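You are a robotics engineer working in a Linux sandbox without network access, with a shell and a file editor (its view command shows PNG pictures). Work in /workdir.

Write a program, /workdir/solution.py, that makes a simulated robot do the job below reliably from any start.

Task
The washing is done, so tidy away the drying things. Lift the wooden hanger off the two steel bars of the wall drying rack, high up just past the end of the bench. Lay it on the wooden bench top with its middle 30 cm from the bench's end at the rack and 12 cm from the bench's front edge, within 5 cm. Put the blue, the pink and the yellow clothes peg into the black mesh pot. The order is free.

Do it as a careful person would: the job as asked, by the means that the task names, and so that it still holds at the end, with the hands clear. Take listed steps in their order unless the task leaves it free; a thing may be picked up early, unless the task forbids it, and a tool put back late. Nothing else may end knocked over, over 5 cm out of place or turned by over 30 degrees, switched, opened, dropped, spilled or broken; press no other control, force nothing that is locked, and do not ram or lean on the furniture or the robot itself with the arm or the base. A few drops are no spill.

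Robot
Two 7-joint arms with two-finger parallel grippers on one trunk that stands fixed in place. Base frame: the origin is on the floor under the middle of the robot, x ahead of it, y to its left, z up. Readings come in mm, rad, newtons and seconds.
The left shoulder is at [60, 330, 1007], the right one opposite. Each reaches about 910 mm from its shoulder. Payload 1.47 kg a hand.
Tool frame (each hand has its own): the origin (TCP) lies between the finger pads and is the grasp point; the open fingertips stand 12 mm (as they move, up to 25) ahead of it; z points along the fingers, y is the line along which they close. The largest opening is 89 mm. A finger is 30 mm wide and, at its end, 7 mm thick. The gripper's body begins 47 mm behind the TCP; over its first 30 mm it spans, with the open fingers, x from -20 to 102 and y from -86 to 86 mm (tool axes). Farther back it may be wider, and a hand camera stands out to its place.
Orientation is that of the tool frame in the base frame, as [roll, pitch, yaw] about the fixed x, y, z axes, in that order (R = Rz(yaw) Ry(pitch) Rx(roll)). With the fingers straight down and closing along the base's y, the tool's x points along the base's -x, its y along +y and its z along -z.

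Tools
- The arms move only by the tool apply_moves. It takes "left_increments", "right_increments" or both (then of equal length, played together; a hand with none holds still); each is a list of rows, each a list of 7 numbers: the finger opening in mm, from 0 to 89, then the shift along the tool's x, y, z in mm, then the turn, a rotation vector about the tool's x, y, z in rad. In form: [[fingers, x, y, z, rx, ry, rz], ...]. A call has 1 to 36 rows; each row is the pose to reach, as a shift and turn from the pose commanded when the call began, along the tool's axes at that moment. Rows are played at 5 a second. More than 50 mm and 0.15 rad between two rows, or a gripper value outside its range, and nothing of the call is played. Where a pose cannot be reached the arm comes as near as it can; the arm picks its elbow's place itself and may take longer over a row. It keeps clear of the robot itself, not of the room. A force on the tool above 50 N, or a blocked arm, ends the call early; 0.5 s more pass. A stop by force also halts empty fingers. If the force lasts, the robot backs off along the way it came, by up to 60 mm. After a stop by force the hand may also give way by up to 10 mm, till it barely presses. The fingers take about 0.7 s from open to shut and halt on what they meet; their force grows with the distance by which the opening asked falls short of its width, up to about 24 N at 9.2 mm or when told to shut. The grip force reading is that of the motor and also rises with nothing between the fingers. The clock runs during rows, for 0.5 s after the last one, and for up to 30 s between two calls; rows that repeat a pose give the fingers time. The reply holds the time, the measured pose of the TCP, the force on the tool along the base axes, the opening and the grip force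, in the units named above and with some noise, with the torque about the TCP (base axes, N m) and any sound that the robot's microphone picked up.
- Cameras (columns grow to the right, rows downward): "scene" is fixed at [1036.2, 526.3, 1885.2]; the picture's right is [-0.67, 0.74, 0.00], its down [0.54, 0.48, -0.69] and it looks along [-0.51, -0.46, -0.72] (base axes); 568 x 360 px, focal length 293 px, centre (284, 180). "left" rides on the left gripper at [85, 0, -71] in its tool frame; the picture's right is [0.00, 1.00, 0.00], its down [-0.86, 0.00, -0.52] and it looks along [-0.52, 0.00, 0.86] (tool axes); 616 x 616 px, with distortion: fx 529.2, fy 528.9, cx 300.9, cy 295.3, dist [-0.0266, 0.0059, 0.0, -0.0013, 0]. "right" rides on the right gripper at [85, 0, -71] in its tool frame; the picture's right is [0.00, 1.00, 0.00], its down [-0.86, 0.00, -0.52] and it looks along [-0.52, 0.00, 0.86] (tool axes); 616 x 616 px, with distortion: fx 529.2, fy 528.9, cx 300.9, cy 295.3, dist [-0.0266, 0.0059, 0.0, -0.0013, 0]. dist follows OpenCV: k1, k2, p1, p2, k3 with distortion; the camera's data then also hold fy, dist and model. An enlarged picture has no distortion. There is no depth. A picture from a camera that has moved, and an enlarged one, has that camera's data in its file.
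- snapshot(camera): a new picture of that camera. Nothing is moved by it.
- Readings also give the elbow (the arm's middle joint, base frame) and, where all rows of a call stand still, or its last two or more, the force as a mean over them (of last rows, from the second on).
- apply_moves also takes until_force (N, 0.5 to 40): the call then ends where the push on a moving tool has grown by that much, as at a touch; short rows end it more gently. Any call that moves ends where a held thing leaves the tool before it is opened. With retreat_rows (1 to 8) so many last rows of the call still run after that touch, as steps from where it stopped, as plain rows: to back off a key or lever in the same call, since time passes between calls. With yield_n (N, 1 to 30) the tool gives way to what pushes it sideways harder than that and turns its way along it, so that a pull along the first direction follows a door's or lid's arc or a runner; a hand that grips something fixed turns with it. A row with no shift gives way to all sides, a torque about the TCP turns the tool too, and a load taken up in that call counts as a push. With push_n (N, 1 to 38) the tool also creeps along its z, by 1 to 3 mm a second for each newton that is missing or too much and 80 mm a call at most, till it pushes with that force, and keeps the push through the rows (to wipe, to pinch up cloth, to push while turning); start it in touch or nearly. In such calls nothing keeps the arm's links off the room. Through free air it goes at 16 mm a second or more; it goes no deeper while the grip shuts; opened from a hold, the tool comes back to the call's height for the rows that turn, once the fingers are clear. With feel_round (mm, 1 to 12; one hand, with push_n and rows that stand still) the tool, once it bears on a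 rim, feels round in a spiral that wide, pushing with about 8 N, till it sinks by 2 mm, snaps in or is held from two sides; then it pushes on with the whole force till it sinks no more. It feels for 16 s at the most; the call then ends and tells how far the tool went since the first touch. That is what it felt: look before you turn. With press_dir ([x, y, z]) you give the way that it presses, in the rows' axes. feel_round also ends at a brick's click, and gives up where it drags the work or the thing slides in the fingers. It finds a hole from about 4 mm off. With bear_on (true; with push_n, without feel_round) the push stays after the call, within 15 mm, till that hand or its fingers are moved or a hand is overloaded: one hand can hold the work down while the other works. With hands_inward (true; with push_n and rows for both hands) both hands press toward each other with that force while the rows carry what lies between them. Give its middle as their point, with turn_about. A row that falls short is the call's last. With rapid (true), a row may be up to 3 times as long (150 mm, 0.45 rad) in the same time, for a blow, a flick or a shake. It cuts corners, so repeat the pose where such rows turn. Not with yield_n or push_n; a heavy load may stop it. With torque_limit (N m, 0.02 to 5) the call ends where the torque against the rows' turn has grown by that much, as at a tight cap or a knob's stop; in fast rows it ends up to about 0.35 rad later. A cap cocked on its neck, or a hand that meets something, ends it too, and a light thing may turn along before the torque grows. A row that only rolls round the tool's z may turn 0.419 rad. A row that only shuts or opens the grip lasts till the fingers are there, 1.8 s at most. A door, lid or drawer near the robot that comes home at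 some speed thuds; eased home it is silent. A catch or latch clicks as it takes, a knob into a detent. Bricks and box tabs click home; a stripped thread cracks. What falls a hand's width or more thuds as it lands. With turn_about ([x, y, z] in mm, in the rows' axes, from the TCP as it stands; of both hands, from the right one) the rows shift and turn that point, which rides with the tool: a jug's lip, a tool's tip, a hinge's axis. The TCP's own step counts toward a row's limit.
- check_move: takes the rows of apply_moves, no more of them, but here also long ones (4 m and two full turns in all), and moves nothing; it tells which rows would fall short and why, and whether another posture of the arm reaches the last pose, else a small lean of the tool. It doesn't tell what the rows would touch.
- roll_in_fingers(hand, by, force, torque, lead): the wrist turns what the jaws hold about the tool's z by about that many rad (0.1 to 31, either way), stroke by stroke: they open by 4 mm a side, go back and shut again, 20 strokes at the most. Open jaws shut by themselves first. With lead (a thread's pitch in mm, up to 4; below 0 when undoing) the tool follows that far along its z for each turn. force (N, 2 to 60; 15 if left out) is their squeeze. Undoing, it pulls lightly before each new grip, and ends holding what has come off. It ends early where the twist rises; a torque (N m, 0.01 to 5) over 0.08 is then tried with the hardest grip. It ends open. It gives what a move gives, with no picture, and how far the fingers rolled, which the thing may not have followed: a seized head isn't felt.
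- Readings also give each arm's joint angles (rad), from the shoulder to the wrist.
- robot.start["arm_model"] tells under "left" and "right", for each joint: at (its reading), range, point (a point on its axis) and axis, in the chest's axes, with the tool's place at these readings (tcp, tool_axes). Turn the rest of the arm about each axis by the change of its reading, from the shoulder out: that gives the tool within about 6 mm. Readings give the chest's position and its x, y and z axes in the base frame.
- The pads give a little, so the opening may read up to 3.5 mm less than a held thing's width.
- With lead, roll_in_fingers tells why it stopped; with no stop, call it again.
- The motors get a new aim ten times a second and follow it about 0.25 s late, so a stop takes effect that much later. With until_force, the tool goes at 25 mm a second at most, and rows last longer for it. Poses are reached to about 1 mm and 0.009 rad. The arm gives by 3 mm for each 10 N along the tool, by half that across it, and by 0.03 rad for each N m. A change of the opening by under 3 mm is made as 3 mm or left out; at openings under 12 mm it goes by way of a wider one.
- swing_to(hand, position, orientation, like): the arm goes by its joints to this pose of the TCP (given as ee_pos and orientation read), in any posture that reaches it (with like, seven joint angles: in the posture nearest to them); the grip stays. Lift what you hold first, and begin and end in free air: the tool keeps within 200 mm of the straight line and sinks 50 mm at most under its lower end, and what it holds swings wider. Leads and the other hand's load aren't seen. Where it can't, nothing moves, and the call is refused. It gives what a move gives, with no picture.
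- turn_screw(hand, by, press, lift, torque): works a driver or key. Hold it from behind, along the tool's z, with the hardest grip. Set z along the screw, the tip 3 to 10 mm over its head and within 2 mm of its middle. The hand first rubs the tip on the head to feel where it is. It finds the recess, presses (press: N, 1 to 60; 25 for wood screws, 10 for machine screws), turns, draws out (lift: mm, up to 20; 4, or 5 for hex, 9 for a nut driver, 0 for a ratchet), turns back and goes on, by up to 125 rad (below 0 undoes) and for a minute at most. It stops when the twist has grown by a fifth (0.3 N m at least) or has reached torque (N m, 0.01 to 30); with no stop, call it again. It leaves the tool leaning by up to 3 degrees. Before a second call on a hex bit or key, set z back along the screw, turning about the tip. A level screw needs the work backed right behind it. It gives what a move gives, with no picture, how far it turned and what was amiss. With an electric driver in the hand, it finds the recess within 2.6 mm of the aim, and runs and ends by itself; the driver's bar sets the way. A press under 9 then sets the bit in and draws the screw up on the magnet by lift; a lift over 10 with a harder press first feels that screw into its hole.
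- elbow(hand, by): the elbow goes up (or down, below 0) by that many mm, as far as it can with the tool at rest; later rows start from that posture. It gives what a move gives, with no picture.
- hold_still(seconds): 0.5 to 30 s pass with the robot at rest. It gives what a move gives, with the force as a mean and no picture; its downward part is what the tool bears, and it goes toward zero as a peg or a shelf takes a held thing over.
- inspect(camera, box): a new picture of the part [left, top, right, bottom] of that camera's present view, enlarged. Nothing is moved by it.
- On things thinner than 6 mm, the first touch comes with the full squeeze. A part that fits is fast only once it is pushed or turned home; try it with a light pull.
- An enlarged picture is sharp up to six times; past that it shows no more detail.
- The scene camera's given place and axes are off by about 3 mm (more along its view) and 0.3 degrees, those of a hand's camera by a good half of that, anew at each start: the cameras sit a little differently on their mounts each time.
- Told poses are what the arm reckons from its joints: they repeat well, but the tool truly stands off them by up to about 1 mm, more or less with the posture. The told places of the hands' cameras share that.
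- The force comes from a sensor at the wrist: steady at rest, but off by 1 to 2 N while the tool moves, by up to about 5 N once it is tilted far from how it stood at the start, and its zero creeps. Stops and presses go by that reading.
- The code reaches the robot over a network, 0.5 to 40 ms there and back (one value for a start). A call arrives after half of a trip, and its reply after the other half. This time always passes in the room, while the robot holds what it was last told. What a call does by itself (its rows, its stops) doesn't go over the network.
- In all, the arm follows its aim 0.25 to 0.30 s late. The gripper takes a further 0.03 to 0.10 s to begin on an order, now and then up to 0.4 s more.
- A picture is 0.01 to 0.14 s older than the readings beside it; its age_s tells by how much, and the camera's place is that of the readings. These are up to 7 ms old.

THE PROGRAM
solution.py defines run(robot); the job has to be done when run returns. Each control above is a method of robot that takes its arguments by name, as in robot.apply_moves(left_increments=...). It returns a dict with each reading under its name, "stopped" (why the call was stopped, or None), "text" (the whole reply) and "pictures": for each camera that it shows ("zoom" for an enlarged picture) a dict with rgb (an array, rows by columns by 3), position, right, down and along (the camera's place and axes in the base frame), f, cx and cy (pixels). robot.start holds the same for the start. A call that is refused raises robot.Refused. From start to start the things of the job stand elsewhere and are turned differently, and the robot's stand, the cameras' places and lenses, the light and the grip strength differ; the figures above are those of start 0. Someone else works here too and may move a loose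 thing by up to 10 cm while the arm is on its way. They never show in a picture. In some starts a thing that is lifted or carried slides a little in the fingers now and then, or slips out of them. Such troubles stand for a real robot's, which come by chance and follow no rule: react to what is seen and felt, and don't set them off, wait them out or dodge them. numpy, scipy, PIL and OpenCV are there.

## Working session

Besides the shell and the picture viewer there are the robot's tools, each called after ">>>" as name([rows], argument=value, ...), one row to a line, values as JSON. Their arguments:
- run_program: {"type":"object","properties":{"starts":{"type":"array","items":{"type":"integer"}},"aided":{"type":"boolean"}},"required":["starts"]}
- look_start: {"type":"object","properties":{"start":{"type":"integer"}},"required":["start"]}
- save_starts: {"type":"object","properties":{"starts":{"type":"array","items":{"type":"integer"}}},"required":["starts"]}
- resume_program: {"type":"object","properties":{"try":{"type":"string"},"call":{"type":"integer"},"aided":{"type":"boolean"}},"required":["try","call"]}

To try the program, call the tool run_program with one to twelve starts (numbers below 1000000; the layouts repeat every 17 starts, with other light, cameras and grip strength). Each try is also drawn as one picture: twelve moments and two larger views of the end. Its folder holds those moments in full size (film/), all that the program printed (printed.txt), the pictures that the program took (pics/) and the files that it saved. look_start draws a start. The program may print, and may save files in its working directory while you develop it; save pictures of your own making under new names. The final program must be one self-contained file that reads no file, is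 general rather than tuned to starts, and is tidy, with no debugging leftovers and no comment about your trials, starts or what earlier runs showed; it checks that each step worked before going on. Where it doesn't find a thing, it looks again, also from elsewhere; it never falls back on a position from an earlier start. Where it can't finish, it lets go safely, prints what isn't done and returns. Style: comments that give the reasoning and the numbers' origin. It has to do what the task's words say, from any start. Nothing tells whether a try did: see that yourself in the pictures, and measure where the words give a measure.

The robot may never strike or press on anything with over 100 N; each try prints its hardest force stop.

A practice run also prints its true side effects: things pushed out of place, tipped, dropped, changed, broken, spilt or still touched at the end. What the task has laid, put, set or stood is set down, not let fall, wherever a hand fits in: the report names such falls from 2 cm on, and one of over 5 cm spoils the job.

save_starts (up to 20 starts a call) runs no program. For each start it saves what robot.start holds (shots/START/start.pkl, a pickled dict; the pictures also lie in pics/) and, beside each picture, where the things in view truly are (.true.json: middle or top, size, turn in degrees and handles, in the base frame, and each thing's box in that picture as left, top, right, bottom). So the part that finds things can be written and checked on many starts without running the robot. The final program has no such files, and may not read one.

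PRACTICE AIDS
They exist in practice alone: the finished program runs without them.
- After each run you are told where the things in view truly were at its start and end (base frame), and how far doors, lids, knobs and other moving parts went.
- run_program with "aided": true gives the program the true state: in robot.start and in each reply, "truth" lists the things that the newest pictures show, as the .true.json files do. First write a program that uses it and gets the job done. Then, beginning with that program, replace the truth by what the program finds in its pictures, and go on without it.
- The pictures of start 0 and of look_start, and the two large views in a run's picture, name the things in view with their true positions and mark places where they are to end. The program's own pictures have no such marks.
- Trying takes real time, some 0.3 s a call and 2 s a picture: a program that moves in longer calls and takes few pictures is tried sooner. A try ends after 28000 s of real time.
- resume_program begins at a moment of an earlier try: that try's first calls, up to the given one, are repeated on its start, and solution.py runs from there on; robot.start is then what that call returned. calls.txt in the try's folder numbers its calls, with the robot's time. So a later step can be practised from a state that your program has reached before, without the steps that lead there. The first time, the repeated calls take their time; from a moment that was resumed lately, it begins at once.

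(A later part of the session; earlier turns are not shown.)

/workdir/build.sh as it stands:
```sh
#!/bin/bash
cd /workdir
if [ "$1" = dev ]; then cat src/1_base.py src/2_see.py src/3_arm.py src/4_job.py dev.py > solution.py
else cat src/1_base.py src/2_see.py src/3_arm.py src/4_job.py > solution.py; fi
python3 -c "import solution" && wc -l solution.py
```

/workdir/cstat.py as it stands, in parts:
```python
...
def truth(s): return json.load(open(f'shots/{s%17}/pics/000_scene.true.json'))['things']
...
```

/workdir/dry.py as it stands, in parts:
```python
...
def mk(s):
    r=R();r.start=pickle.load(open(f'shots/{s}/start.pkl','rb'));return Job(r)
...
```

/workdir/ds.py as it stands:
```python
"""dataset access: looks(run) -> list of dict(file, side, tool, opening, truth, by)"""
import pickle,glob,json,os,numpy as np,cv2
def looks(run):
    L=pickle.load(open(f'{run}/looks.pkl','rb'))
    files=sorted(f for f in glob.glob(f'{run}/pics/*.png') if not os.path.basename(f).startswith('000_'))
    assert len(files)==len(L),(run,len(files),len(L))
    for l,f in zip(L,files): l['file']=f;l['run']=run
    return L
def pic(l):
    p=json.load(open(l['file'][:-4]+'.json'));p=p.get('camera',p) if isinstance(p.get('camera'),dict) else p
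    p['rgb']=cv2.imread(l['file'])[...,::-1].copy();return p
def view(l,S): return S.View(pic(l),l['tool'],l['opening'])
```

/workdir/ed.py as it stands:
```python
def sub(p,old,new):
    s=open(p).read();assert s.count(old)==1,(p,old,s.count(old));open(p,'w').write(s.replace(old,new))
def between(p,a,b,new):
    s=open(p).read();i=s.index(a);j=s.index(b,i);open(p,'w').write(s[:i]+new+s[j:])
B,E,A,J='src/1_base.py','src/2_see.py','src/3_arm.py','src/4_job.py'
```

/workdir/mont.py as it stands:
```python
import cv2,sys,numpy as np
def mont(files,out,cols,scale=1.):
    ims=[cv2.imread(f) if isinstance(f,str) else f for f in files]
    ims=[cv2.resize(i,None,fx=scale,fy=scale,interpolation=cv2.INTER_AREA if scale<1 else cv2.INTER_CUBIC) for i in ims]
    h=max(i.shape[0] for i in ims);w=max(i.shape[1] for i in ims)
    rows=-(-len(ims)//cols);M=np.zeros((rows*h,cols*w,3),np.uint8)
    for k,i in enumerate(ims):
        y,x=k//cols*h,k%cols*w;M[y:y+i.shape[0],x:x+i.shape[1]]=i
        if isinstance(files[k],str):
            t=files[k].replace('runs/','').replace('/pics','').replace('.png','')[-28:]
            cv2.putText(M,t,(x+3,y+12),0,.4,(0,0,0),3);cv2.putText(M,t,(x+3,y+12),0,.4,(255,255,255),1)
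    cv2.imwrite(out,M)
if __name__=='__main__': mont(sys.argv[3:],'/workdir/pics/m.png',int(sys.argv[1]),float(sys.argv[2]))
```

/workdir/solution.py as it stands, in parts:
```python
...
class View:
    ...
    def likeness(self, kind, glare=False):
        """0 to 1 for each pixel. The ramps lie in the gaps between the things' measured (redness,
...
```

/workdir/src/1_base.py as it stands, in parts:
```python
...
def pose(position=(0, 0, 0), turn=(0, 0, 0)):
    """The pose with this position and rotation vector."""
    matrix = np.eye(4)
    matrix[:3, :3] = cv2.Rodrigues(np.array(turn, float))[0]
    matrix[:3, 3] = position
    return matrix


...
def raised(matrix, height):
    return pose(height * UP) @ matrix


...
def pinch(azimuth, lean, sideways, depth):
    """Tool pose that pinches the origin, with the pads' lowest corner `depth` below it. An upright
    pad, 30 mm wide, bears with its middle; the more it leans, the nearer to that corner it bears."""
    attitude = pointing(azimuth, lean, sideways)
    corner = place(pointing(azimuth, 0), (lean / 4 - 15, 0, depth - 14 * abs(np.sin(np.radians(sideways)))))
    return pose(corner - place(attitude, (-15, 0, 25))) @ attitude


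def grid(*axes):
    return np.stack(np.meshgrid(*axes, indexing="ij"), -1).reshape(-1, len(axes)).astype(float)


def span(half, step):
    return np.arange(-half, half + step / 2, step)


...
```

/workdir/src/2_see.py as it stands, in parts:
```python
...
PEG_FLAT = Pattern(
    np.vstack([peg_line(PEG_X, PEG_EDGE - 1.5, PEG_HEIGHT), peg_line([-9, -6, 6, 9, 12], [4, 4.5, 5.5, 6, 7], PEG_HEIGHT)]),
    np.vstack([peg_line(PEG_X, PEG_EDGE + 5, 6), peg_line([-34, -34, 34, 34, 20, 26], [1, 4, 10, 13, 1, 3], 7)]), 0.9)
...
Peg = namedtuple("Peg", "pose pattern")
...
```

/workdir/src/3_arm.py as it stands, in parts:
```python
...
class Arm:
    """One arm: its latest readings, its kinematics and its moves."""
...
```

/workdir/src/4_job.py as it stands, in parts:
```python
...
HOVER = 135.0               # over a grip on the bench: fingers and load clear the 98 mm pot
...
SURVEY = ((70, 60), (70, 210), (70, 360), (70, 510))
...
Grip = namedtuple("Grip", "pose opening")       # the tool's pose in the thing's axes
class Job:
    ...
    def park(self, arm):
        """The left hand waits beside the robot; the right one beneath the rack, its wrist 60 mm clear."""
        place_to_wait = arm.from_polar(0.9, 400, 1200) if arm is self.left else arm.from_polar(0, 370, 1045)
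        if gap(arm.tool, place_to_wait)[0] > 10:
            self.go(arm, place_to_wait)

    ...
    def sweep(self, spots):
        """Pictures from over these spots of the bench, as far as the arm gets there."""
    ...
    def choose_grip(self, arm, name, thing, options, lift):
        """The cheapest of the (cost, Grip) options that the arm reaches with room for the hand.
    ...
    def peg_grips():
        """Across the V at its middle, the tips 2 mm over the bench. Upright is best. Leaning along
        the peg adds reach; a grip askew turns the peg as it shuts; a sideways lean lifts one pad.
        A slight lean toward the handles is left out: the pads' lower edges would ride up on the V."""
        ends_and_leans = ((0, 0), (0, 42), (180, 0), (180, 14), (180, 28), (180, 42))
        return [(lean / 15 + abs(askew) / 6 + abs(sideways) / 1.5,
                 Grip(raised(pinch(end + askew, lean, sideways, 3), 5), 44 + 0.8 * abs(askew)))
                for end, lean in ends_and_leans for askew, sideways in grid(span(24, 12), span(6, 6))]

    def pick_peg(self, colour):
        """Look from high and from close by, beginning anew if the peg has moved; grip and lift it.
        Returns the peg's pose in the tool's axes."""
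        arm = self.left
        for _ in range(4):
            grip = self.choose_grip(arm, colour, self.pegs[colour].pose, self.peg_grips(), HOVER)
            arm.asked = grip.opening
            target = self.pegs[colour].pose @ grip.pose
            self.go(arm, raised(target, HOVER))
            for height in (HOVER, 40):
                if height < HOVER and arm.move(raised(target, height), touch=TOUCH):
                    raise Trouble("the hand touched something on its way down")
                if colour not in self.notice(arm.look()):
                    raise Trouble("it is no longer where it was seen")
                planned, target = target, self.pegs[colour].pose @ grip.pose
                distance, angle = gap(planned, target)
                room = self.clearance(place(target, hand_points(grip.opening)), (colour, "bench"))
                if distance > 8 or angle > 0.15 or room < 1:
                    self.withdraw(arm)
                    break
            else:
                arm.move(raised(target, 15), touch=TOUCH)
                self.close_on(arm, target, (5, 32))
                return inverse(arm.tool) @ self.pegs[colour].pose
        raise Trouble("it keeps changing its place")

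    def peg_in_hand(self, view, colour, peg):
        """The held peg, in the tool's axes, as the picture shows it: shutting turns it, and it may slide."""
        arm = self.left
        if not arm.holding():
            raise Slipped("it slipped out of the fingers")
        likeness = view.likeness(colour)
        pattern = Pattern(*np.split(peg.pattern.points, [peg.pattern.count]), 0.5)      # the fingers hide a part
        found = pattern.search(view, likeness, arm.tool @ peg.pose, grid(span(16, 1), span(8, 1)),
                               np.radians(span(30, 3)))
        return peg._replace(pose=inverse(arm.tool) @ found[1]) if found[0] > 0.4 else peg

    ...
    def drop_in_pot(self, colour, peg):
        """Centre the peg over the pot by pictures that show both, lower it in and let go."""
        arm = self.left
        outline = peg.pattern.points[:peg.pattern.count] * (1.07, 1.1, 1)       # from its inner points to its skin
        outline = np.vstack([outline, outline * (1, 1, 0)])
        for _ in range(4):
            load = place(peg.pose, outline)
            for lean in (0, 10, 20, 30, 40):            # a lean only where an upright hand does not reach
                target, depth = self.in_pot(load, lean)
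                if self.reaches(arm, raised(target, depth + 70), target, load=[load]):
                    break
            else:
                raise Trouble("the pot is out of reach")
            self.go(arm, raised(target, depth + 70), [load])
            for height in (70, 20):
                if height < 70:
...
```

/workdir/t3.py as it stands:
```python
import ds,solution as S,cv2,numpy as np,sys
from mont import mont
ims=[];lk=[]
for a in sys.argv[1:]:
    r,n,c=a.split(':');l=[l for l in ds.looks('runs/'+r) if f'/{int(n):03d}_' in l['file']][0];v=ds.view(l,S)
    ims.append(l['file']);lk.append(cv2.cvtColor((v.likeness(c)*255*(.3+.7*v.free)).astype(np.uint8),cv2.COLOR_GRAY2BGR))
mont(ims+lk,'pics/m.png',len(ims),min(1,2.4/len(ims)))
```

```bash
cd /workdir && python3 - <<'EOF'
from ed import *
between(J,'''        ends_and_leans =''','''    def pick_peg''','''        ends_and_leans = ((0, 0), (0, 42), (0, 56), (180, 0), (180, 14), (180, 28), (180, 42), (180, 56))
        return [(lean / 15 + abs(askew) / 6 + abs(sideways) / 1.5,
                 Grip(raised(pinch(end + askew, lean, sideways, 3), 5), 44 + 0.7 * abs(askew)))
                for end, lean in ends_and_leans for askew, sideways in grid(span(48, 12), span(6, 6))]

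''')
EOF
cat > reach.py <<'EOF'
from dry import *
Arm.look=lambda s:None
j=mk(0);j.sweep(SURVEY[:3]);j.bench=pose((269,0,850),(0,0,-np.pi/4));j.park(j.right);L=j.left
G=j.peg_grips();P=[(e,l,a,s) for e,l in ((0, 0), (0, 42), (0, 56), (180, 0), (180, 14), (180, 28), (180, 42), (180, 56)) for a,s in grid(span(48, 12), span(6, 6))]
for r in map(int,sys.argv[1:]):
    o=f'r{r}'
    for yaw in range(0,181,30):
        j.pegs={'blue':Peg(pose((60+r,330,850),(0,0,np.radians(yaw))),PEG_FLAT)};t=time.time()
        try:
            g=j.choose_grip(L,'blue',j.pegs['blue'].pose,G,HOVER);k=[i for i,x in enumerate(G) if x[1] is g][0];o+=' | e%d l%d a%d s%d'%P[k]
        except Trouble: o+=' | ---'
        o+=f' {time.time()-t:.0f}s'
    print(o,flush=True)
EOF
(python3 reach.py 680 710 740 > d1.txt & python3 reach.py 770 800 830 > d2.txt; wait; cat d1.txt d2.txt); python3 - <<'EOF'
import numpy as np
from cstat import truth
for s in range(17):
    T=truth(s);print(s,[(t['name'][-3:],round(np.hypot(t['centre'][0]-60,t['centre'][1]-330))) for t in T if t['name'] in('clothes peg','pen pot')])
EOF
```

```text
r680 | e0 l42 a0 s0 0s | e0 l42 a0 s0 0s | e0 l42 a0 s0 0s | e180 l28 a12 s0 0s | e180 l14 a0 s0 0s | e180 l14 a0 s0 0s | e180 l14 a0 s0 0s
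r710 | e0 l42 a0 s0 0s | e0 l42 a0 s0 0s | e0 l42 a0 s0 0s | e180 l28 a24 s0 1s | e180 l28 a0 s0 0s | e180 l14 a0 s0 0s | e180 l14 a0 s0 0s
r740 | e0 l42 a0 s0 0s | e0 l42 a0 s0 0s | e0 l42 a0 s0 0s | e0 l42 a-24 s0 1s | e180 l42 a0 s0 0s | e180 l28 a0 s0 0s | e180 l28 a0 s0 0s
r770 | e0 l42 a0 s0 0s | e0 l42 a0 s0 0s | e0 l56 a0 s0 0s | e0 l42 a-36 s0 1s | e180 l56 a0 s0 1s | e180 l28 a0 s0 0s | e180 l28 a0 s0 0s
r800 | e0 l42 a0 s0 0s | e0 l42 a0 s0 0s | e0 l56 a-12 s0 1s | e0 l56 a-36 s0 1s | e180 l56 a12 s0 1s | e180 l42 a0 s0 0s | e180 l28 a0 s0 0s
r830 | e0 l42 a0 s0 0s | e0 l42 a0 s0 0s | e0 l56 a-24 s0 1s | e0 l56 a-48 s0 2s | e180 l56 a24 s0 1s | e180 l42 a0 s0 0s | e180 l42 a0 s0 0s
0 [('peg', 531), ('pot', 603), ('peg', 542), ('peg', 548)]
1 [('peg', 532), ('pot', 669), ('peg', 535), ('peg', 581)]
2 [('peg', 469), ('pot', 644), ('peg', 581), ('peg', 696)]
3 [('peg', 630), ('pot', 731), ('peg', 513), ('peg', 594)]
4 [('peg', 603), ('pot', 684), ('peg', 506), ('peg', 568)]
5 [('peg', 586), ('pot', 687), ('peg', 738), ('peg', 420)]
6 [('peg', 642), ('pot', 684), ('peg', 525), ('peg', 490)]
7 [('peg', 595), ('pot', 707), ('peg', 549), ('peg', 455)]
8 [('peg', 491), ('pot', 761), ('peg', 581), ('peg', 636)]
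9 [('peg', 637), ('pot', 690), ('peg', 584), ('peg', 543)]
10 [('peg', 630), ('pot', 665), ('peg', 441), ('peg', 564)]
11 [('peg', 562), ('pot', 677), ('peg', 555), ('peg', 555)]
12 [('peg', 425), ('pot', 637), ('peg', 526), ('peg', 626)]
13 [('peg', 477), ('pot', 624), ('peg', 565), ('peg', 613)]
14 [('peg', 470), ('pot', 637), ('peg', 450), ('peg', 670)]
15 [('peg', 527), ('pot', 645), ('peg', 662), ('peg', 409)]
16 [('peg', 523), ('pot', 667), ('peg', 660), ('peg', 574)]
```

```bash
cd /workdir && python3 - <<'EOF'
from ed import *
sub(J,"for lean in (0, 10, 20, 30, 40):            #","for lean in range(0, 61, 10):               #")
sub(J,'''np.radians(span(30, 3)))''','''np.radians(span(51, 3)))''')
EOF
./build.sh dev
```

```text
1209 solution.py
```

>>> run_program(starts=[5,23,24,25,26,27], aided=true)

```text
start 5: the program ran to its end; ended at 196 s after 97 calls; force stops 0; side effects: none; picture: runs/011_start5/film.png
truly, at the start (base frame, mm): clothes peg middle [587.0, 74.0, 855.0], turned -26.0 degrees; pen pot middle [744.0, 392.0, 899.0], turned 0.0 degrees; clothes peg middle [791.0, 230.0, 855.0], turned -78.0 degrees; clothes peg middle [404.0, 89.0, 855.0], turned -139.0 degrees; wooden hanger middle [432.0, -310.0, 1444.0], turned -45.0 degrees; folding bench right end top [612.0, 166.0, 850.0], turned -135.0 degrees; press heat dial middle [673.0, -204.0, 920.0], turned to 0.0 degrees (shut 0.0, open 210.0)
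truly, at the end (base frame, mm): clothes peg middle [744.0, 391.0, 859.0], turned 157.0 degrees; pen pot middle [744.0, 392.0, 899.0], turned 0.0 degrees; clothes peg middle [750.0, 397.0, 879.0], turned 32.0 degrees; clothes peg middle [737.0, 390.0, 870.0], turned -68.0 degrees; wooden hanger middle [609.0, 158.0, 856.0], turned 45.0 degrees; folding bench right end top [612.0, 166.0, 850.0], turned -135.0 degrees
truly, parts that move: press heat dial turns from 0 (shut) to 210 (open) degrees: 0 at the start, 0 to 0 on the way, 0 at the end; softener drawer slides from 0 (shut) to 336 (open) mm: 0 at the start, 0 to 0 on the way, 0 at the end; brushes drawer slides from 0 (shut) to 336 (open) mm: 0 at the start, 0 to 0 on the way, 0 at the end; press head turns from 0 (shut) to 62 (open) degrees: 61.9 at the start, 61.9 to 61.9 on the way, 61.9 at the end
Done: the pegs are in the pot, and the hanger lies 7 mm from its goal.

start 23: the program ran to its end; ended at 225 s after 112 calls; force stops 0; side effects: none; picture: runs/011_start23/film.png
truly, at the start (base frame, mm): clothes peg middle [675.0, 145.0, 855.0], turned 177.0 degrees; pen pot middle [739.0, 244.0, 899.0], turned -8.0 degrees; clothes peg middle [564.0, 183.0, 855.0], turned 67.0 degrees; clothes peg middle [423.0, 1.0, 855.0], turned -137.0 degrees; wooden hanger middle [361.0, -381.0, 1444.0], turned -45.0 degrees; folding bench right end top [541.0, 95.0, 850.0], turned -135.0 degrees; press heat dial middle [602.0, -274.0, 920.0], turned to 0.0 degrees (shut 0.0, open 210.0); press cord middle [759.0, -516.0, 883.0]
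truly, at the end (base frame, mm): clothes peg middle [731.0, 241.0, 870.0], turned 96.0 degrees; pen pot middle [738.0, 244.0, 899.0], turned -9.0 degrees; clothes peg middle [761.0, 232.0, 884.0], turned -153.0 degrees; clothes peg middle [736.0, 245.0, 859.0], turned -166.0 degrees; wooden hanger middle [535.0, 85.0, 856.0], turned 44.0 degrees; folding bench right end top [541.0, 95.0, 850.0], turned -135.0 degrees; coin middle [978.0, 250.0, 855.0], turned -93.0 degrees; coin middle [1002.0, 276.0, 855.0], turned 144.0 degrees; coin middle [1024.0, 252.0, 855.0], turned -177.0 degrees; coin tray middle [1025.0, 276.0, 856.0], turned -135.0 degrees; coin middle [1027.0, 299.0, 855.0], turned 68.0 degrees; coin middle [1050.0, 278.0, 855.0], turned 63.0 degrees; coin middle [1049.0, 321.0, 855.0], turned -17.0 degrees; coin middle [1073.0, 301.0, 855.0], turned 171.0 degrees; detergent capsule middle [1088.0, 140.0, 863.0], turned -39.0 degrees
truly, parts that move: press heat dial turns from 0 (shut) to 210 (open) degrees: 0 at the start, 0 to 0 on the way, 0 at the end; brushes drawer slides from 0 (shut) to 336 (open) mm: 0 at the start, 0 to 0 on the way, 0 at the end; softener drawer slides from 0 (shut) to 336 (open) mm: 0 at the start, 0 to 0 on the way, 0 at the end; press head turns from 0 (shut) to 62 (open) degrees: 61.9 at the start, 61.9 to 61.9 on the way, 61.9 at the end
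The pink peg: it is no longer where it was seen.
Done: the pegs are in the pot, and the hanger lies 6 mm from its goal.

start 24: the program ran to its end; ended at 216 s after 108 calls; force stops 0; side effects: none; picture: runs/011_start24/film.png
truly, at the start (base frame, mm): clothes peg middle [570.0, 24.0, 855.0], turned -53.0 degrees; pen pot middle [754.0, 197.0, 899.0], turned -88.0 degrees; clothes peg middle [605.0, 260.0, 855.0], turned 78.0 degrees; clothes peg middle [407.0, 36.0, 855.0], turned 94.0 degrees; wooden hanger middle [361.0, -381.0, 1444.0], turned -45.0 degrees; folding bench right end top [541.0, 95.0, 850.0], turned -135.0 degrees; press heat dial middle [602.0, -274.0, 920.0], turned to 0.0 degrees (shut 0.0, open 210.0); press plug middle [786.0, -546.0, 1000.0], turned -135.0 degrees; press cord middle [759.0, -516.0, 883.0]
truly, at the end (base frame, mm): clothes peg middle [753.0, 193.0, 859.0], turned 175.0 degrees; pen pot middle [754.0, 197.0, 899.0], turned -89.0 degrees; clothes peg middle [754.0, 209.0, 873.0], turned -3.0 degrees; clothes peg middle [752.0, 193.0, 876.0], turned -1.0 degrees; wooden hanger middle [540.0, 92.0, 856.0], turned 30.0 degrees; folding bench right end top [541.0, 95.0, 850.0], turned -135.0 degrees; press heat dial middle [602.0, -274.0, 920.0], turned to 0.0 degrees (shut 0.0, open 210.0); press plug middle [786.0, -546.0, 1000.0], turned -135.0 degrees
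truly, parts that move: press heat dial turns from 0 (shut) to 210 (open) degrees: 0 at the start, 0 to 0 on the way, 0 at the end; press head turns from 0 (shut) to 62 (open) degrees: 61.9 at the start, 61.9 to 61.9 on the way, 61.9 at the end; brushes drawer slides from 0 (shut) to 336 (open) mm: 0 at the start, 0 to 0 on the way, 0 at the end
The yellow peg: it is no longer where it was seen.
Done: the pegs are in the pot, and the hanger lies 8 mm from its goal.

start 25: the program ran to its end; ended at 695 s after 388 calls; force stops 0; side effects: none; picture: runs/011_start25/film.png
truly, at the start (base frame, mm): clothes peg middle [487.0, 87.0, 855.0], turned 123.0 degrees; pen pot middle [817.0, 253.0, 899.0], turned 122.0 degrees; clothes peg middle [641.0, 313.0, 855.0], turned -67.0 degrees; clothes peg middle [684.0, 206.0, 855.0], turned 74.0 degrees; wooden hanger middle [397.0, -345.0, 1444.0], turned -45.0 degrees; folding bench right end top [576.0, 131.0, 850.0], turned -135.0 degrees; press heat dial middle [638.0, -239.0, 920.0], turned to 0.0 degrees (shut 0.0, open 210.0); press plug middle [822.0, -511.0, 1000.0], turned -135.0 degrees; press cord middle [795.0, -481.0, 883.0]
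truly, at the end (base frame, mm): clothes peg middle [820.0, 247.0, 859.0], turned 164.0 degrees; pen pot middle [817.0, 253.0, 899.0], turned 122.0 degrees; clothes peg middle [813.0, 256.0, 870.0], turned -6.0 degrees; clothes peg middle [692.0, 203.0, 855.0], turned 67.0 degrees; wooden hanger middle [569.0, 122.0, 856.0], turned 21.0 degrees; folding bench right end top [576.0, 131.0, 850.0], turned -135.0 degrees; press heat dial middle [638.0, -239.0, 920.0], turned to 0.0 degrees (shut 0.0, open 210.0); press plug middle [822.0, -511.0, 1000.0], turned -135.0 degrees; press cord middle [795.0, -481.0, 883.0]
truly, parts that move: press heat dial turns from 0 (shut) to 210 (open) degrees: 0 at the start, 0 to 0 on the way, 0 at the end; press head turns from 0 (shut) to 62 (open) degrees: 61.9 at the start, 61.9 to 61.9 on the way, 61.9 at the end; brushes drawer slides from 0 (shut) to 336 (open) mm: 0 at the start, 0 to 0 on the way, 0 at the end
The pink peg: the pot keeps changing its place.
The yellow peg: the pot keeps changing its place.
The pink peg: the pot keeps changing its place.
The yellow peg: the pot keeps changing its place.
The yellow peg: the pot keeps changing its place.
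The yellow peg: the pot keeps changing its place.
The yellow peg: the pot keeps changing its place.
The yellow peg: the pot keeps changing its place.
Not done: the yellow peg is not in the pot.

start 26: the program ran to its end; ended at 190 s after 96 calls; force stops 0; side effects: none; picture: runs/011_start26/film.png
truly, at the start (base frame, mm): clothes peg middle [697.0, 344.0, 855.0], turned 163.0 degrees; pen pot middle [740.0, 213.0, 899.0], turned 175.0 degrees; clothes peg middle [605.0, 120.0, 855.0], turned -105.0 degrees; clothes peg middle [602.0, 292.0, 855.0], turned 171.0 degrees; wooden hanger middle [361.0, -381.0, 1444.0], turned -45.0 degrees; folding bench right end top [541.0, 95.0, 850.0], turned -135.0 degrees; press heat dial middle [602.0, -274.0, 920.0], turned to 0.0 degrees (shut 0.0, open 210.0); press cord middle [759.0, -516.0, 883.0]
truly, at the end (base frame, mm): clothes peg middle [739.0, 219.0, 881.0], turned 180.0 degrees; pen pot middle [741.0, 213.0, 899.0], turned 175.0 degrees; clothes peg middle [742.0, 204.0, 859.0], turned 33.0 degrees; clothes peg middle [739.0, 215.0, 870.0], turned 131.0 degrees; wooden hanger middle [532.0, 89.0, 856.0], turned 39.0 degrees; folding bench right end top [541.0, 95.0, 850.0], turned -135.0 degrees
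truly, parts that move: press heat dial turns from 0 (shut) to 210 (open) degrees: 0 at the start, 0 to 0 on the way, 0 at the end; brushes drawer slides from 0 (shut) to 336 (open) mm: 0 at the start, 0 to 0 on the way, 0 at the end; press head turns from 0 (shut) to 62 (open) degrees: 61.9 at the start, 61.9 to 61.9 on the way, 61.9 at the end; softener drawer slides from 0 (shut) to 336 (open) mm: 0 at the start, 0 to 0 on the way, 0 at the end
Done: the pegs are in the pot, and the hanger lies 6 mm from its goal.

start 27: the program ran to its end; ended at 194 s after 95 calls; force stops 0; side effects: none; picture: runs/011_start27/film.png
truly, at the start (base frame, mm): clothes peg middle [689.0, 373.0, 855.0], turned -107.0 degrees; pen pot middle [717.0, 229.0, 899.0], turned 125.0 degrees; clothes peg middle [419.0, 74.0, 855.0], turned 179.0 degrees; clothes peg middle [611.0, 211.0, 855.0], turned -57.0 degrees; wooden hanger middle [397.0, -345.0, 1444.0], turned -45.0 degrees; folding bench right end top [576.0, 131.0, 850.0], turned -135.0 degrees; press heat dial middle [638.0, -239.0, 920.0], turned to 0.0 degrees (shut 0.0, open 210.0); press plug middle [822.0, -511.0, 1000.0], turned -135.0 degrees; press cord middle [795.0, -481.0, 883.0]
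truly, at the end (base frame, mm): clothes peg middle [717.0, 228.0, 881.0], turned 168.0 degrees; pen pot middle [717.0, 229.0, 899.0], turned 126.0 degrees; clothes peg middle [722.0, 230.0, 859.0], turned 140.0 degrees; clothes peg middle [714.0, 227.0, 870.0], turned 35.0 degrees; wooden hanger middle [578.0, 125.0, 856.0], turned 25.0 degrees; folding bench right end top [576.0, 131.0, 850.0], turned -135.0 degrees; press heat dial middle [638.0, -239.0, 920.0], turned to 0.0 degrees (shut 0.0, open 210.0); press plug middle [822.0, -511.0, 1000.0], turned -135.0 degrees
truly, parts that move: press heat dial turns from 0 (shut) to 210 (open) degrees: 0 at the start, 0 to 0 on the way, 0 at the end; press head turns from 0 (shut) to 62 (open) degrees: 61.9 at the start, 61.9 to 61.9 on the way, 61.9 at the end; brushes drawer slides from 0 (shut) to 336 (open) mm: 0 at the start, 0 to 0 on the way, 0 at the end
Done: the pegs are in the pot, and the hanger lies 9 mm from its goal.
```

```bash
cd /workdir; grep -v "^      \[.*snap" runs/011_start25/log.txt | cut -c1-200 | awk '/>> drop_in_pot pink/{c++} c==1' | head -42; for s in 23 24; do echo == $s; grep -B9 -A1 "no longer" runs/011_start$s/log.txt | cut -c1-200; done
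```

```text
>> drop_in_pot pink
      [38] t79.9 l n14 [ 807.9  252.1 1056.4] op23.5 F[-0.5, 0.7, -0.1] q[0.173, 0.614, -0.106, 1.138, 0.082, 0.866, -0.037] 
   peg_in_hand pink Peg [ 6.4 -3.2 27.4] rot[-179.9    0.3   11.7] flat   TRUE clothes peg [819.0, 251.0, 1038.0] yaw-7.0 tilt31 err[ 8.4  2.3 -2.1] (0.1s)
   find_pot (0.48, [818.7 251.2 850. ] rot[  0.    0.  -45.2])   TRUE clothes peg [820.0, 247.0, 859.0] yaw165.0 tilt0 err[-1.3  4.2 -9. ] (0.3s)
>> search_pot
      [40] t82.0 l n6 [ 781.6  255.2 1195.3] op23.5 F[-0.4, 0.5, -0.2] q[0.145, 0.66, -0.103, 0.658, 0.077, 1.283, -0.021] 
   find_pot (0.57, [817.5 251.7 850. ] rot[  0.    0.  -45.2])   TRUE clothes peg [820.0, 247.0, 859.0] yaw165.0 tilt0 err[-2.5  4.7 -9. ] (0.3s)
      [42] t84.7 l n9 [ 804.   253.1 1053.9] op23.5 F[-0.6, 0.5, 0.1] q[0.162, 0.593, -0.093, 1.176, 0.079, 0.846, -0.047] 
   peg_in_hand pink Peg [ 5.4 -3.4 27.4] rot[-179.9    0.3   11.7] flat   TRUE clothes peg [815.0, 252.0, 1035.0] yaw-7.0 tilt30 err[ 7.6  2.4 -2.1] (0.1s)
   find_pot (0.46, [819.5 250.9 850. ] rot[  0.    0.  -45.2])   TRUE clothes peg [820.0, 247.0, 859.0] yaw165.0 tilt0 err[-0.5  3.9 -9. ] (0.2s)
>> search_pot
      [44] t86.5 l n5 [ 781.3  255.5 1125.1] op23.5 F[-0.5, 0.6, -0.1] q[0.169, 0.499, -0.099, 1.129, 0.061, 0.97, -0.03] 
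   find_pot (0.64, [817.6 250.9 850. ] rot[  0.    0.  -45.2])   TRUE clothes peg [820.0, 247.0, 859.0] yaw165.0 tilt0 err[-2.4  3.9 -9. ] (0.1s)
      [46] t88.5 l n6 [ 805.4  252.  1053.5] op23.5 F[-0.4, 0.7, 0.1] q[0.162, 0.604, -0.091, 1.161, 0.07, 0.855, -0.033] 
   peg_in_hand pink Peg [ 6.4 -3.2 27.4] rot[-179.9    0.3   11.7] flat   TRUE clothes peg [817.0, 251.0, 1035.0] yaw-7.0 tilt30 err[ 7.8  2.2 -2. ] (0.1s)
   find_pot (0.49, [818.4 250.8 850. ] rot[  0.    0.  -45.2])   TRUE clothes peg [820.0, 247.0, 859.0] yaw165.0 tilt0 err[-1.6  3.8 -9. ] (0.3s)
>> search_pot
      [48] t90.3 l n5 [ 781.7  254.1 1125.4] op23.5 F[-0.5, 0.6, 0.0] q[0.164, 0.506, -0.093, 1.115, 0.061, 0.981, -0.026] 
   find_pot (0.66, [817.9 251.2 850. ] rot[  0.    0.  -45.2])   TRUE clothes peg [820.0, 247.0, 859.0] yaw165.0 tilt0 err[-2.1  4.2 -9. ] (0.1s)
      [50] t92.3 l n6 [ 805.3  253.4 1053.8] op23.5 F[-0.4, 0.8, -0.2] q[0.161, 0.595, -0.087, 1.176, 0.061, 0.84, -0.031] 
   peg_in_hand pink Peg [ 6.4 -3.2 27.4] rot[-179.9    0.3   11.7] flat   TRUE clothes peg [817.0, 253.0, 1035.0] yaw-7.0 tilt31 err[ 7.9  1.7 -1.6] (0.1s)
   find_pot (0.47, [819.4 250.5 850. ] rot[  0.    0.  -45.2])   TRUE clothes peg [820.0, 247.0, 859.0] yaw165.0 tilt0 err[-0.6  3.5 -9. ] (0.1s)
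>> search_pot
      [52] t94.1 l n5 [ 782.4  255.  1125.9] op23.5 F[-0.3, 0.7, -0.1] q[0.159, 0.508, -0.087, 1.112, 0.058, 0.983, -0.026] 
   find_pot (0.66, [817.9 251.2 850. ] rot[  0.    0.  -45.2])   TRUE clothes peg [820.0, 247.0, 859.0] yaw165.0 tilt0 err[-2.1  4.2 -9. ] (0.2s)
      [54] t97.7 l n14 [ 641.   312.6 1011.9] op23.5 F[0.5, 0.0, 0.1] q[-0.002, 0.372, 0.044, 1.428, -0.023, 1.347, -1.112] 
>> set_down
      [55] t104.0 l n6 [640.9 313.3 877.2] op23.5 F[0.3, 0.0, 0.6] q[0.024, 0.456, 0.003, 1.695, -0.002, 0.991, -1.126] stopped in row 5 (left hand): the force on the tool changed by as much as was as
      [56] t105.8 l n5 [640.9 313.3 877.2] op40.3 F[0.3, -0.1, 0.3] q[0.024, 0.456, 0.003, 1.695, -0.002, 0.991, -1.126] 
      [57] t106.9 l n3 [641.1 313.3 912.8] op40.3 F[0.3, 0.0, 0.1] q[0.023, 0.417, 0.005, 1.646, -0.002, 1.079, -1.124] 
      [58] t108.4 l n5 [ 640.5  313.6 1009.5] op40.3 F[0.3, -0.1, 0.3] q[0.019, 0.365, 0.01, 1.443, -0.003, 1.332, -1.124] 
The pink peg: the pot keeps changing its place.
>> survey
      [59] t112.6 l n18 [ 338.    13.2 1274.7] op40.3 F[-0.1, 1.2, -0.5] q[0.365, -0.508, 0.316, 1.801, 0.213, 1.285, -0.106] 
      [61] t114.5 l n7 [ 444.6  119.2 1275.1] op40.3 F[-0.1, 1.1, -0.2] q[0.319, -0.401, 0.054, 1.745, 0.243, 1.293, -0.421] 
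      [63] t116.5 l n7 [ 551.7  224.6 1275.3] op40.3 F[-0.2, 1.2, -0.5] q[0.244, -0.124, -0.171, 1.463, 0.332, 1.388, -0.714] 
      [65] t118.5 l n7 [ 657.3  331.2 1275.9] op40.3 F[-0.1, 1.3, -0.3] q[-0.016, 0.386, -0.291, 0.801, 0.581, 1.655, -0.92] 
   find_pot (0.66, [817.5 251.9 850. ] rot[  0.    0.  -45.2])   TRUE pen pot [817.0, 253.0, 899.0] yaw122.0 tilt0 err[  0.5  -1.1 -49. ] (0.1s)
   find_pot (0.75, [817.8 251.4 850. ] rot[  0.    0.  -45.2])   TRUE clothes peg [820.0, 247.0, 859.0] yaw165.0 tilt0 err[-2.2  4.4 -9. ] (0.2s)
   find_peg pink Peg [640.5 313.3 850. ] rot[  0.   0. -67.] flat   TRUE clothes peg [641.0, 313.0, 855.0] yaw-67.0 tilt0 err[-0.5  0.3 -5. ] (0.1s)
   find_peg yellow Peg [684.2 204.3 850. ] rot[ 0.  0. 74.] flat   TRUE clothes peg [684.0, 206.0, 855.0] yaw74.0 tilt0 err[ 0.2 -1.7 -5. ] (0.1s)
   find_pot (0.66, [817.5 251.9 850. ] rot[  0.    0.  -45.2])   TRUE pen pot [817.0, 253.0, 899.0] yaw122.0 tilt0 err[  0.5  -1.1 -49. ] (0.2s)
== 23
   choose_grip pink ([ 6.4  1.3 31.1] rot[ 180.  -28. -168.], 52.40)  (0.4s)
      [99] t206.2 l n18 [ 566.9  109.8 1015.6] op52.0 F[0.3, 0.0, 0.7] q[0.337, 0.124, 0.253, 1.847, -0.569, 1.077, 1.499] 
      [100] snap left
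   find_pot (0.27, [571.8  83.4 850. ] rot[  0.    0.  -45.2])   TRUE wooden hanger [535.0, 85.0, 856.0] yaw44.0 tilt0 err[36.8 -1.6 -6. ] (0.3s)
   find_peg pink Peg [590.  120.4 850. ] rot[   0.    0. -165.] ON-ARM   TRUE wooden hanger [535.0, 85.0, 856.0] yaw44.0 tilt0 err[55.  35.4 -6. ] (0.1s)
   choose_grip pink ([ 2.9  0.6 29.9] rot[ 180.  -14. -168.], 52.40)  (0.4s)
      [101] t208.8 l n6 [ 587.4  119.8 1014.9] op52.0 F[0.5, 0.2, 0.5] q[0.225, 0.192, 0.248, 1.721, -0.272, 1.1, 1.049] 
      [102] snap left
   find_pot (0.33, [593.1  92.8 850. ] rot[  0.    0.  -45.2])   TRUE wooden hanger [535.0, 85.0, 856.0] yaw44.0 tilt0 err[58.1  7.8 -6. ] (0.3s)
The pink peg: it is no longer where it was seen.
>> survey
== 24
      [28] t58.4 l n6 [ 752.4  197.5 1045.1] op31.7 F[0.0, 0.2, 0.1] q[0.361, 0.569, -0.267, 1.168, 0.182, 1.077, -0.091] 
      [29] t60.8 l n9 [ 730.3  222.1 1045.1] op31.7 F[0.2, 0.1, 0.1] q[0.108, 0.391, -0.052, 1.475, 0.476, 0.904, -0.949] 
      [30] snap left
   find_pot (0.83, [755.8 196.3 850. ] rot[  0.   0. -45.])   TRUE clothes peg [754.0, 192.0, 859.0] yaw173.0 tilt180 err[ 1.8  4.3 -9. ] (0.1s)
   colours_in_pot {'blue'}  (0.0s)
>> put_away yellow
   choose_grip yellow ([ 0. -0. 27.] rot[180.   0. 180.], 44.00)  (0.3s)
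      [31] t64.7 l n14 [ 409.1   27.7 1011.5] op43.7 F[0.4, -0.1, 0.0] q[0.503, -0.051, 0.208, 1.967, 0.009, 1.227, -0.792] 
      [32] snap left
The yellow peg: it is no longer where it was seen.
>> survey
```

```bash
cd /workdir && python3 - <<'EOF'
import ds
for r,ns in (('011_start23',(100,98,96,94)),('011_start24',(32,)),('011_start25',(39,))):
    for l in ds.looks('runs/'+r):
        if l['n'] in ns: print(l['file'],l['n'],[ (t['name'],t.get('centre')) for t in l['truth'] if 'peg' in t['name']])
EOF
grep -n "find_peg pink" runs/011_start23/log.txt | tail -5 | cut -c1-170;  grep -n "find_peg yellow" runs/011_start24/log.txt | cut -c1-170
```

```text
runs/011_start23/pics/118_left.png 94 [('clothes peg', [731.0, 241.0, 870.0]), ('clothes peg', [761.0, 232.0, 884.0]), ('clothes peg', [736.0, 245.0, 859.0])]
runs/011_start23/pics/120_left.png 96 [('clothes peg', [731.0, 241.0, 870.0]), ('clothes peg', [761.0, 232.0, 884.0]), ('clothes peg', [736.0, 245.0, 859.0])]
runs/011_start23/pics/122_left.png 98 [('clothes peg', [731.0, 241.0, 870.0]), ('clothes peg', [761.0, 232.0, 884.0]), ('clothes peg', [736.0, 245.0, 859.0])]
runs/011_start23/pics/125_left.png 100 [('clothes peg', [731.0, 241.0, 870.0]), ('clothes peg', [761.0, 232.0, 884.0]), ('clothes peg', [736.0, 245.0, 859.0])]
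runs/011_start24/pics/041_left.png 32 [('clothes peg', [754.0, 192.0, 859.0]), ('clothes peg', [605.0, 260.0, 855.0]), ('clothes peg', [407.0, 36.0, 855.0])]
runs/011_start25/pics/051_left.png 39 [('clothes peg', [820.0, 247.0, 859.0]), ('clothes peg', [819.0, 251.0, 1038.0]), ('clothes peg', [684.0, 206.0, 855.0])]
93:   find_peg pink Peg [564.1 182.2 850. ] rot[ 0.  0. 67.] flat   TRUE clothes peg [564.0, 183.0, 855.0] yaw67.0 tilt0 err[ 0.1 -0.8 -5. ] (0.1s)
97:   find_peg pink Peg [563.7 182.1 850. ] rot[ 0.  0. 67.] flat   TRUE clothes peg [564.0, 183.0, 855.0] yaw67.0 tilt0 err[-0.3 -0.9 -5. ] (0.1s)
100:   find_peg pink Peg [564.1 181.7 850. ] rot[ 0.  0. 67.] flat   TRUE clothes peg [564.0, 183.0, 855.0] yaw67.0 tilt0 err[ 0.1 -1.3 -5. ] (0.1s)
172:   find_peg pink Peg [570.6 114.8 850. ] rot[   0.    0. -154.] flat   TRUE wooden hanger [535.0, 85.0, 856.0] yaw44.0 tilt0 err[35.6 29.8 -6. ] (0.1s)
189:   find_peg pink Peg [590.  120.4 850. ] rot[   0.    0. -165.] ON-ARM   TRUE wooden hanger [535.0, 85.0, 856.0] yaw44.0 tilt0 err[55.  35.4 -6. ] (0.1s)
19:   find_peg yellow Peg [407.7  36.3 850. ] rot[ 0.  0. 93.] flat   TRUE clothes peg [407.0, 36.0, 855.0] yaw94.0 tilt0 err[ 0.7  0.3 -5. ] (0.1s)
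23:   find_peg yellow Peg [408.6  36.1 850. ] rot[ 0.  0. 94.] flat   TRUE clothes peg [407.0, 36.0, 855.0] yaw94.0 tilt0 err[ 1.6  0.1 -5. ] (0.1s)
27:   find_peg yellow Peg [408.1  37.6 850. ] rot[ 0.  0. 93.] flat   TRUE clothes peg [407.0, 36.0, 855.0] yaw94.0 tilt0 err[ 1.1  1.6 -5. ] (0.1s)
36:   find_peg yellow Peg [408.8  28.3 850. ] rot[ 0.  0. 94.] flat   TRUE clothes peg [407.0, 36.0, 855.0] yaw94.0 tilt0 err[ 1.8 -7.7 -5. ] (0.1s)
78:   find_peg yellow Peg [407.6  36.6 850. ] rot[ 0.  0. 93.] flat   TRUE clothes peg [407.0, 36.0, 855.0] yaw94.0 tilt0 err[ 0.6  0.6 -5. ] (0.1s)
80:   find_peg yellow Peg [408.4  36.  850. ] rot[ 0.  0. 94.] flat   TRUE clothes peg [407.0, 36.0, 855.0] yaw94.0 tilt0 err[ 1.4  0.  -5. ] (0.1s)
83:   find_peg yellow Peg [408.3  37.4 850. ] rot[ 0.  0. 93.] flat   TRUE clothes peg [407.0, 36.0, 855.0] yaw94.0 tilt0 err[ 1.3  1.4 -5. ] (0.1s)
121:   find_peg yellow Peg [405.5  38.  850. ] rot[ 0.  0. 94.] flat   TRUE clothes peg [407.0, 36.0, 855.0] yaw94.0 tilt0 err[-1.5  2.  -5. ] (0.1s)
124:   find_peg yellow Peg [406.   37.6 850. ] rot[ 0.  0. 93.] flat   TRUE clothes peg [407.0, 36.0, 855.0] yaw94.0 tilt0 err[-1.   1.6 -5. ] (0.1s)
```

```bash
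cd /workdir && sed -i 's/v.likeness(c)/v.likeness(c,c!="pot")/' t3.py && sed -n 168,174p runs/011_start23/log.txt | cut -c1-120; python3 t3.py 011_start23:118:pink 011_start23:125:pink 011_start24:41:yellow 011_start25:51:pot
```

```text
   find_pot (0.25, [478.2 -52.1 850. ] rot[  0.    0.  -45.2])   TRUE wooden hanger [535.0, 85.0, 856.0] yaw44.0 tilt0 e
   find_pot (0.64, [737. 242. 850.] rot[  0.    0.  -45.2])   TRUE clothes peg [736.0, 245.0, 859.0] yaw-166.0 tilt0 err
   find_pot (0.71, [736.9 243.3 850. ] rot[  0.    0.  -45.2])   TRUE clothes peg [736.0, 245.0, 859.0] yaw-166.0 tilt0 
   find_pot (0.25, [478.2 -52.1 850. ] rot[  0.    0.  -45.2])   TRUE wooden hanger [535.0, 85.0, 856.0] yaw44.0 tilt0 e
   find_peg pink Peg [570.6 114.8 850. ] rot[   0.    0. -154.] flat   TRUE wooden hanger [535.0, 85.0, 856.0] yaw44.0 t
   find_pot (0.64, [737. 242. 850.] rot[  0.    0.  -45.2])   TRUE clothes peg [736.0, 245.0, 859.0] yaw-166.0 tilt0 err
   find_pot (0.71, [736.9 243.3 850. ] rot[  0.    0.  -45.2])   TRUE clothes peg [736.0, 245.0, 859.0] yaw-166.0 tilt0 
```

View /workdir/pics/m.png

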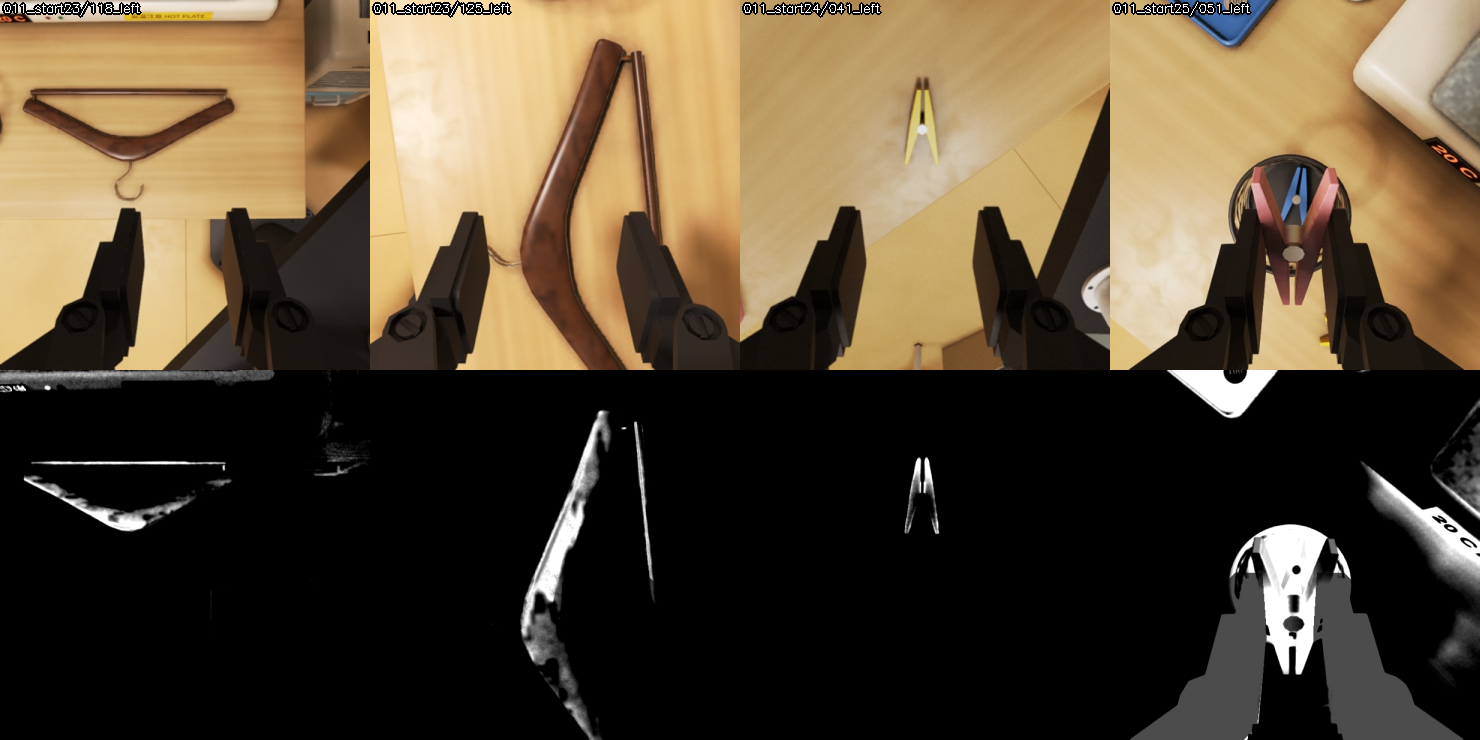

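```bash
cd /workdir && grep -h "peg_in_hand" runs/01[01]_*/log.txt | sed -E 's/ +peg_in_hand ([a-z]+) Peg (\[[^]]*\]) rot(\[[^]]*\]).*(tilt[0-9]+) err(\[[^]]*\]).*/\1 \2 \3 \4 \5/' | python3 -c "
import sys,re,numpy as np,collections
C=collections.defaultdict(list)
for l in sys.stdin:
    v=[np.array(x.split(),float) for x in re.findall(r'\[([^]]*)\]',l)]
    C[l.split()[0]].append(np.hypot(*v[2][:2]))
for c,e in C.items(): print(c,len(e),np.percentile(e,[50,80,95,100]).round(1))
"; for r in runs/01[01]_*; do echo -n "$r: "; grep -A1 "peg_in_hand" $r/log.txt | grep find_pot | sed -E 's/.*find_pot \(([0-9.]+),.*/\1/' | head -8 | tr '\n' ' '; echo; done; grep -h "peg_in_hand" runs/011_start2[3467]/log.txt runs/011_start5/log.txt | cut -c15-150 | awk 'NR%2==0'
```

```text
pink 33 [ 8.   9.6 12.8 13.6]
yellow 46 [7.5 8.4 9.  9.8]
blue 21 [1.3 2.5 2.9 3.1]
runs/010_start1: 0.65 0.67 0.68 0.59 0.60 0.60 
runs/010_start16: 0.61 0.68 0.63 0.67 
runs/010_start2: 0.76 0.68 0.75 0.71 0.71 0.66 
runs/010_start3: 0.79 0.66 0.78 0.82 0.67 0.60 
runs/010_start4: 0.61 0.68 0.62 0.60 0.58 0.53 
runs/010_start5: 0.47 0.55 0.53 
runs/011_start23: 0.65 0.68 0.60 0.65 0.63 0.65 
runs/011_start24: 0.74 0.73 0.75 0.85 0.68 0.64 
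runs/011_start25: 0.53 0.55 0.48 0.46 0.49 0.47 0.42 0.43 
runs/011_start26: 0.68 0.68 0.64 0.63 0.65 0.70 
runs/011_start27: 0.65 0.69 0.71 0.73 0.58 0.66 
runs/011_start5: 0.63 0.62 0.63 0.65 0.66 0.66 
 yellow Peg [ 6.2  0.2 26.6] rot[-179.6    0.2 -176.9] flat   TRUE clothes peg [735.0, 242.0, 977.0] yaw172.0 tilt9 err[ 6.9 -0.6 -4.2] 
 blue Peg [-0.3  0.4 26.7] rot[-179.9    0.3 -179.9] flat   TRUE clothes peg [740.0, 242.0, 979.0] yaw174.0 tilt10 err[ 0.4 -0.5 -5.3] (
 pink Peg [ 0.6  2.5 27.9] rot[-179.6   -0.     2.7] flat   TRUE clothes peg [740.0, 241.0, 979.0] yaw-8.0 tilt10 err[ 0.4 -2.4 -5.8] (0
 blue Peg [-3.1 -1.  27.1] rot[180.    0.3   0.2] flat   TRUE clothes peg [760.0, 195.0, 984.0] yaw-11.0 tilt20 err[ 0.3  1.  -5.7] (0.1
 pink Peg [ 4.8 -5.1 27. ] rot[-179.9   -0.     8.9] flat   TRUE clothes peg [752.0, 197.0, 981.0] yaw-9.0 tilt20 err[ 8.8  4.  -2.8] (0
 yellow Peg [ 0.1 -1.4 27.5] rot[179.9   0.1  -2.9] flat   TRUE clothes peg [758.0, 197.0, 984.0] yaw-10.0 tilt20 err[ 3.7  0.4 -5.1] (0
 pink Peg [-1.   2.6 26.8] rot[-179.7   -0.4    5.6] flat   TRUE clothes peg [741.0, 211.0, 979.0] yaw-12.0 tilt10 err[-1.  -1.9 -6.2] (
 yellow Peg [-5.8  1.1 29.8] rot[179.2  13.8 176.9] flat   TRUE clothes peg [745.0, 211.0, 976.0] yaw172.0 tilt4 err[-1.9 -1.  -5.6] (0.
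 blue Peg [-0.1 -0.1 26.4] rot[-179.7   -0.2  179.9] flat   TRUE clothes peg [743.0, 212.0, 978.0] yaw172.0 tilt10 err[ 0.5 -0.1 -5.2] (
 pink Peg [ 6.  -0.5 27. ] rot[-179.9   -0.  -177.1] flat   TRUE clothes peg [714.0, 229.0, 978.0] yaw172.0 tilt10 err[ 6.5 -0.3 -4.4] (
 yellow Peg [-13.4   1.3  29.7] rot[-179.8  -41.8   -0. ] flat   TRUE clothes peg [713.0, 228.0, 989.0] yaw-9.0 tilt32 err[-3.1 -0.2 -4.
 blue Peg [ 0.3  0.1 27.1] rot[179.7  -0.5 179.9] flat   TRUE clothes peg [718.0, 228.0, 979.0] yaw172.0 tilt10 err[ 2.2  0.2 -5. ] (0.1
 blue Peg [-0.1 -0.2 27.4] rot[-179.9    0.    -0.2] flat   TRUE clothes peg [747.0, 393.0, 978.0] yaw6.0 tilt10 err[-0.1  1.3 -5. ] (0.
 yellow Peg [ 7.1 -2.6 27.5] rot[-179.8    0.1 -174. ] flat   TRUE clothes peg [745.0, 393.0, 977.0] yaw-177.0 tilt10 err[ 7.6  3.6 -3.8
 pink Peg [-6.5 -4.8 37.4] rot[161.9 -38.7  27.4] flat   TRUE clothes peg [746.0, 394.0, 986.0] yaw-5.0 tilt22 err[ 2.8  5.4 -7.7] (0.1s
```

```bash
cd /workdir && python3 - <<'EOF'
import ds
from mont import mont
import solution as S,cv2,numpy as np
ims=[];lk=[]
for r,k,c in (('011_start25',2,'pink'),('011_start27',3,'pink'),('011_start5',3,'pink'),('011_start26',5,'yellow'),('011_start23',1,'blue')):
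    l=[l for l in ds.looks('runs/'+r) if l['by'][0]=='drop_in_pot'][k];v=ds.view(l,S)
    ims.append(cv2.imread(l['file'])[200:560,160:440]);lk.append(cv2.cvtColor((v.likeness(c)*255*(.3+.7*v.free)).astype(np.uint8),cv2.COLOR_GRAY2BGR)[200:560,160:440])
mont(ims+lk,'pics/m.png',5,1)
EOF
```

```text
(no output)
```

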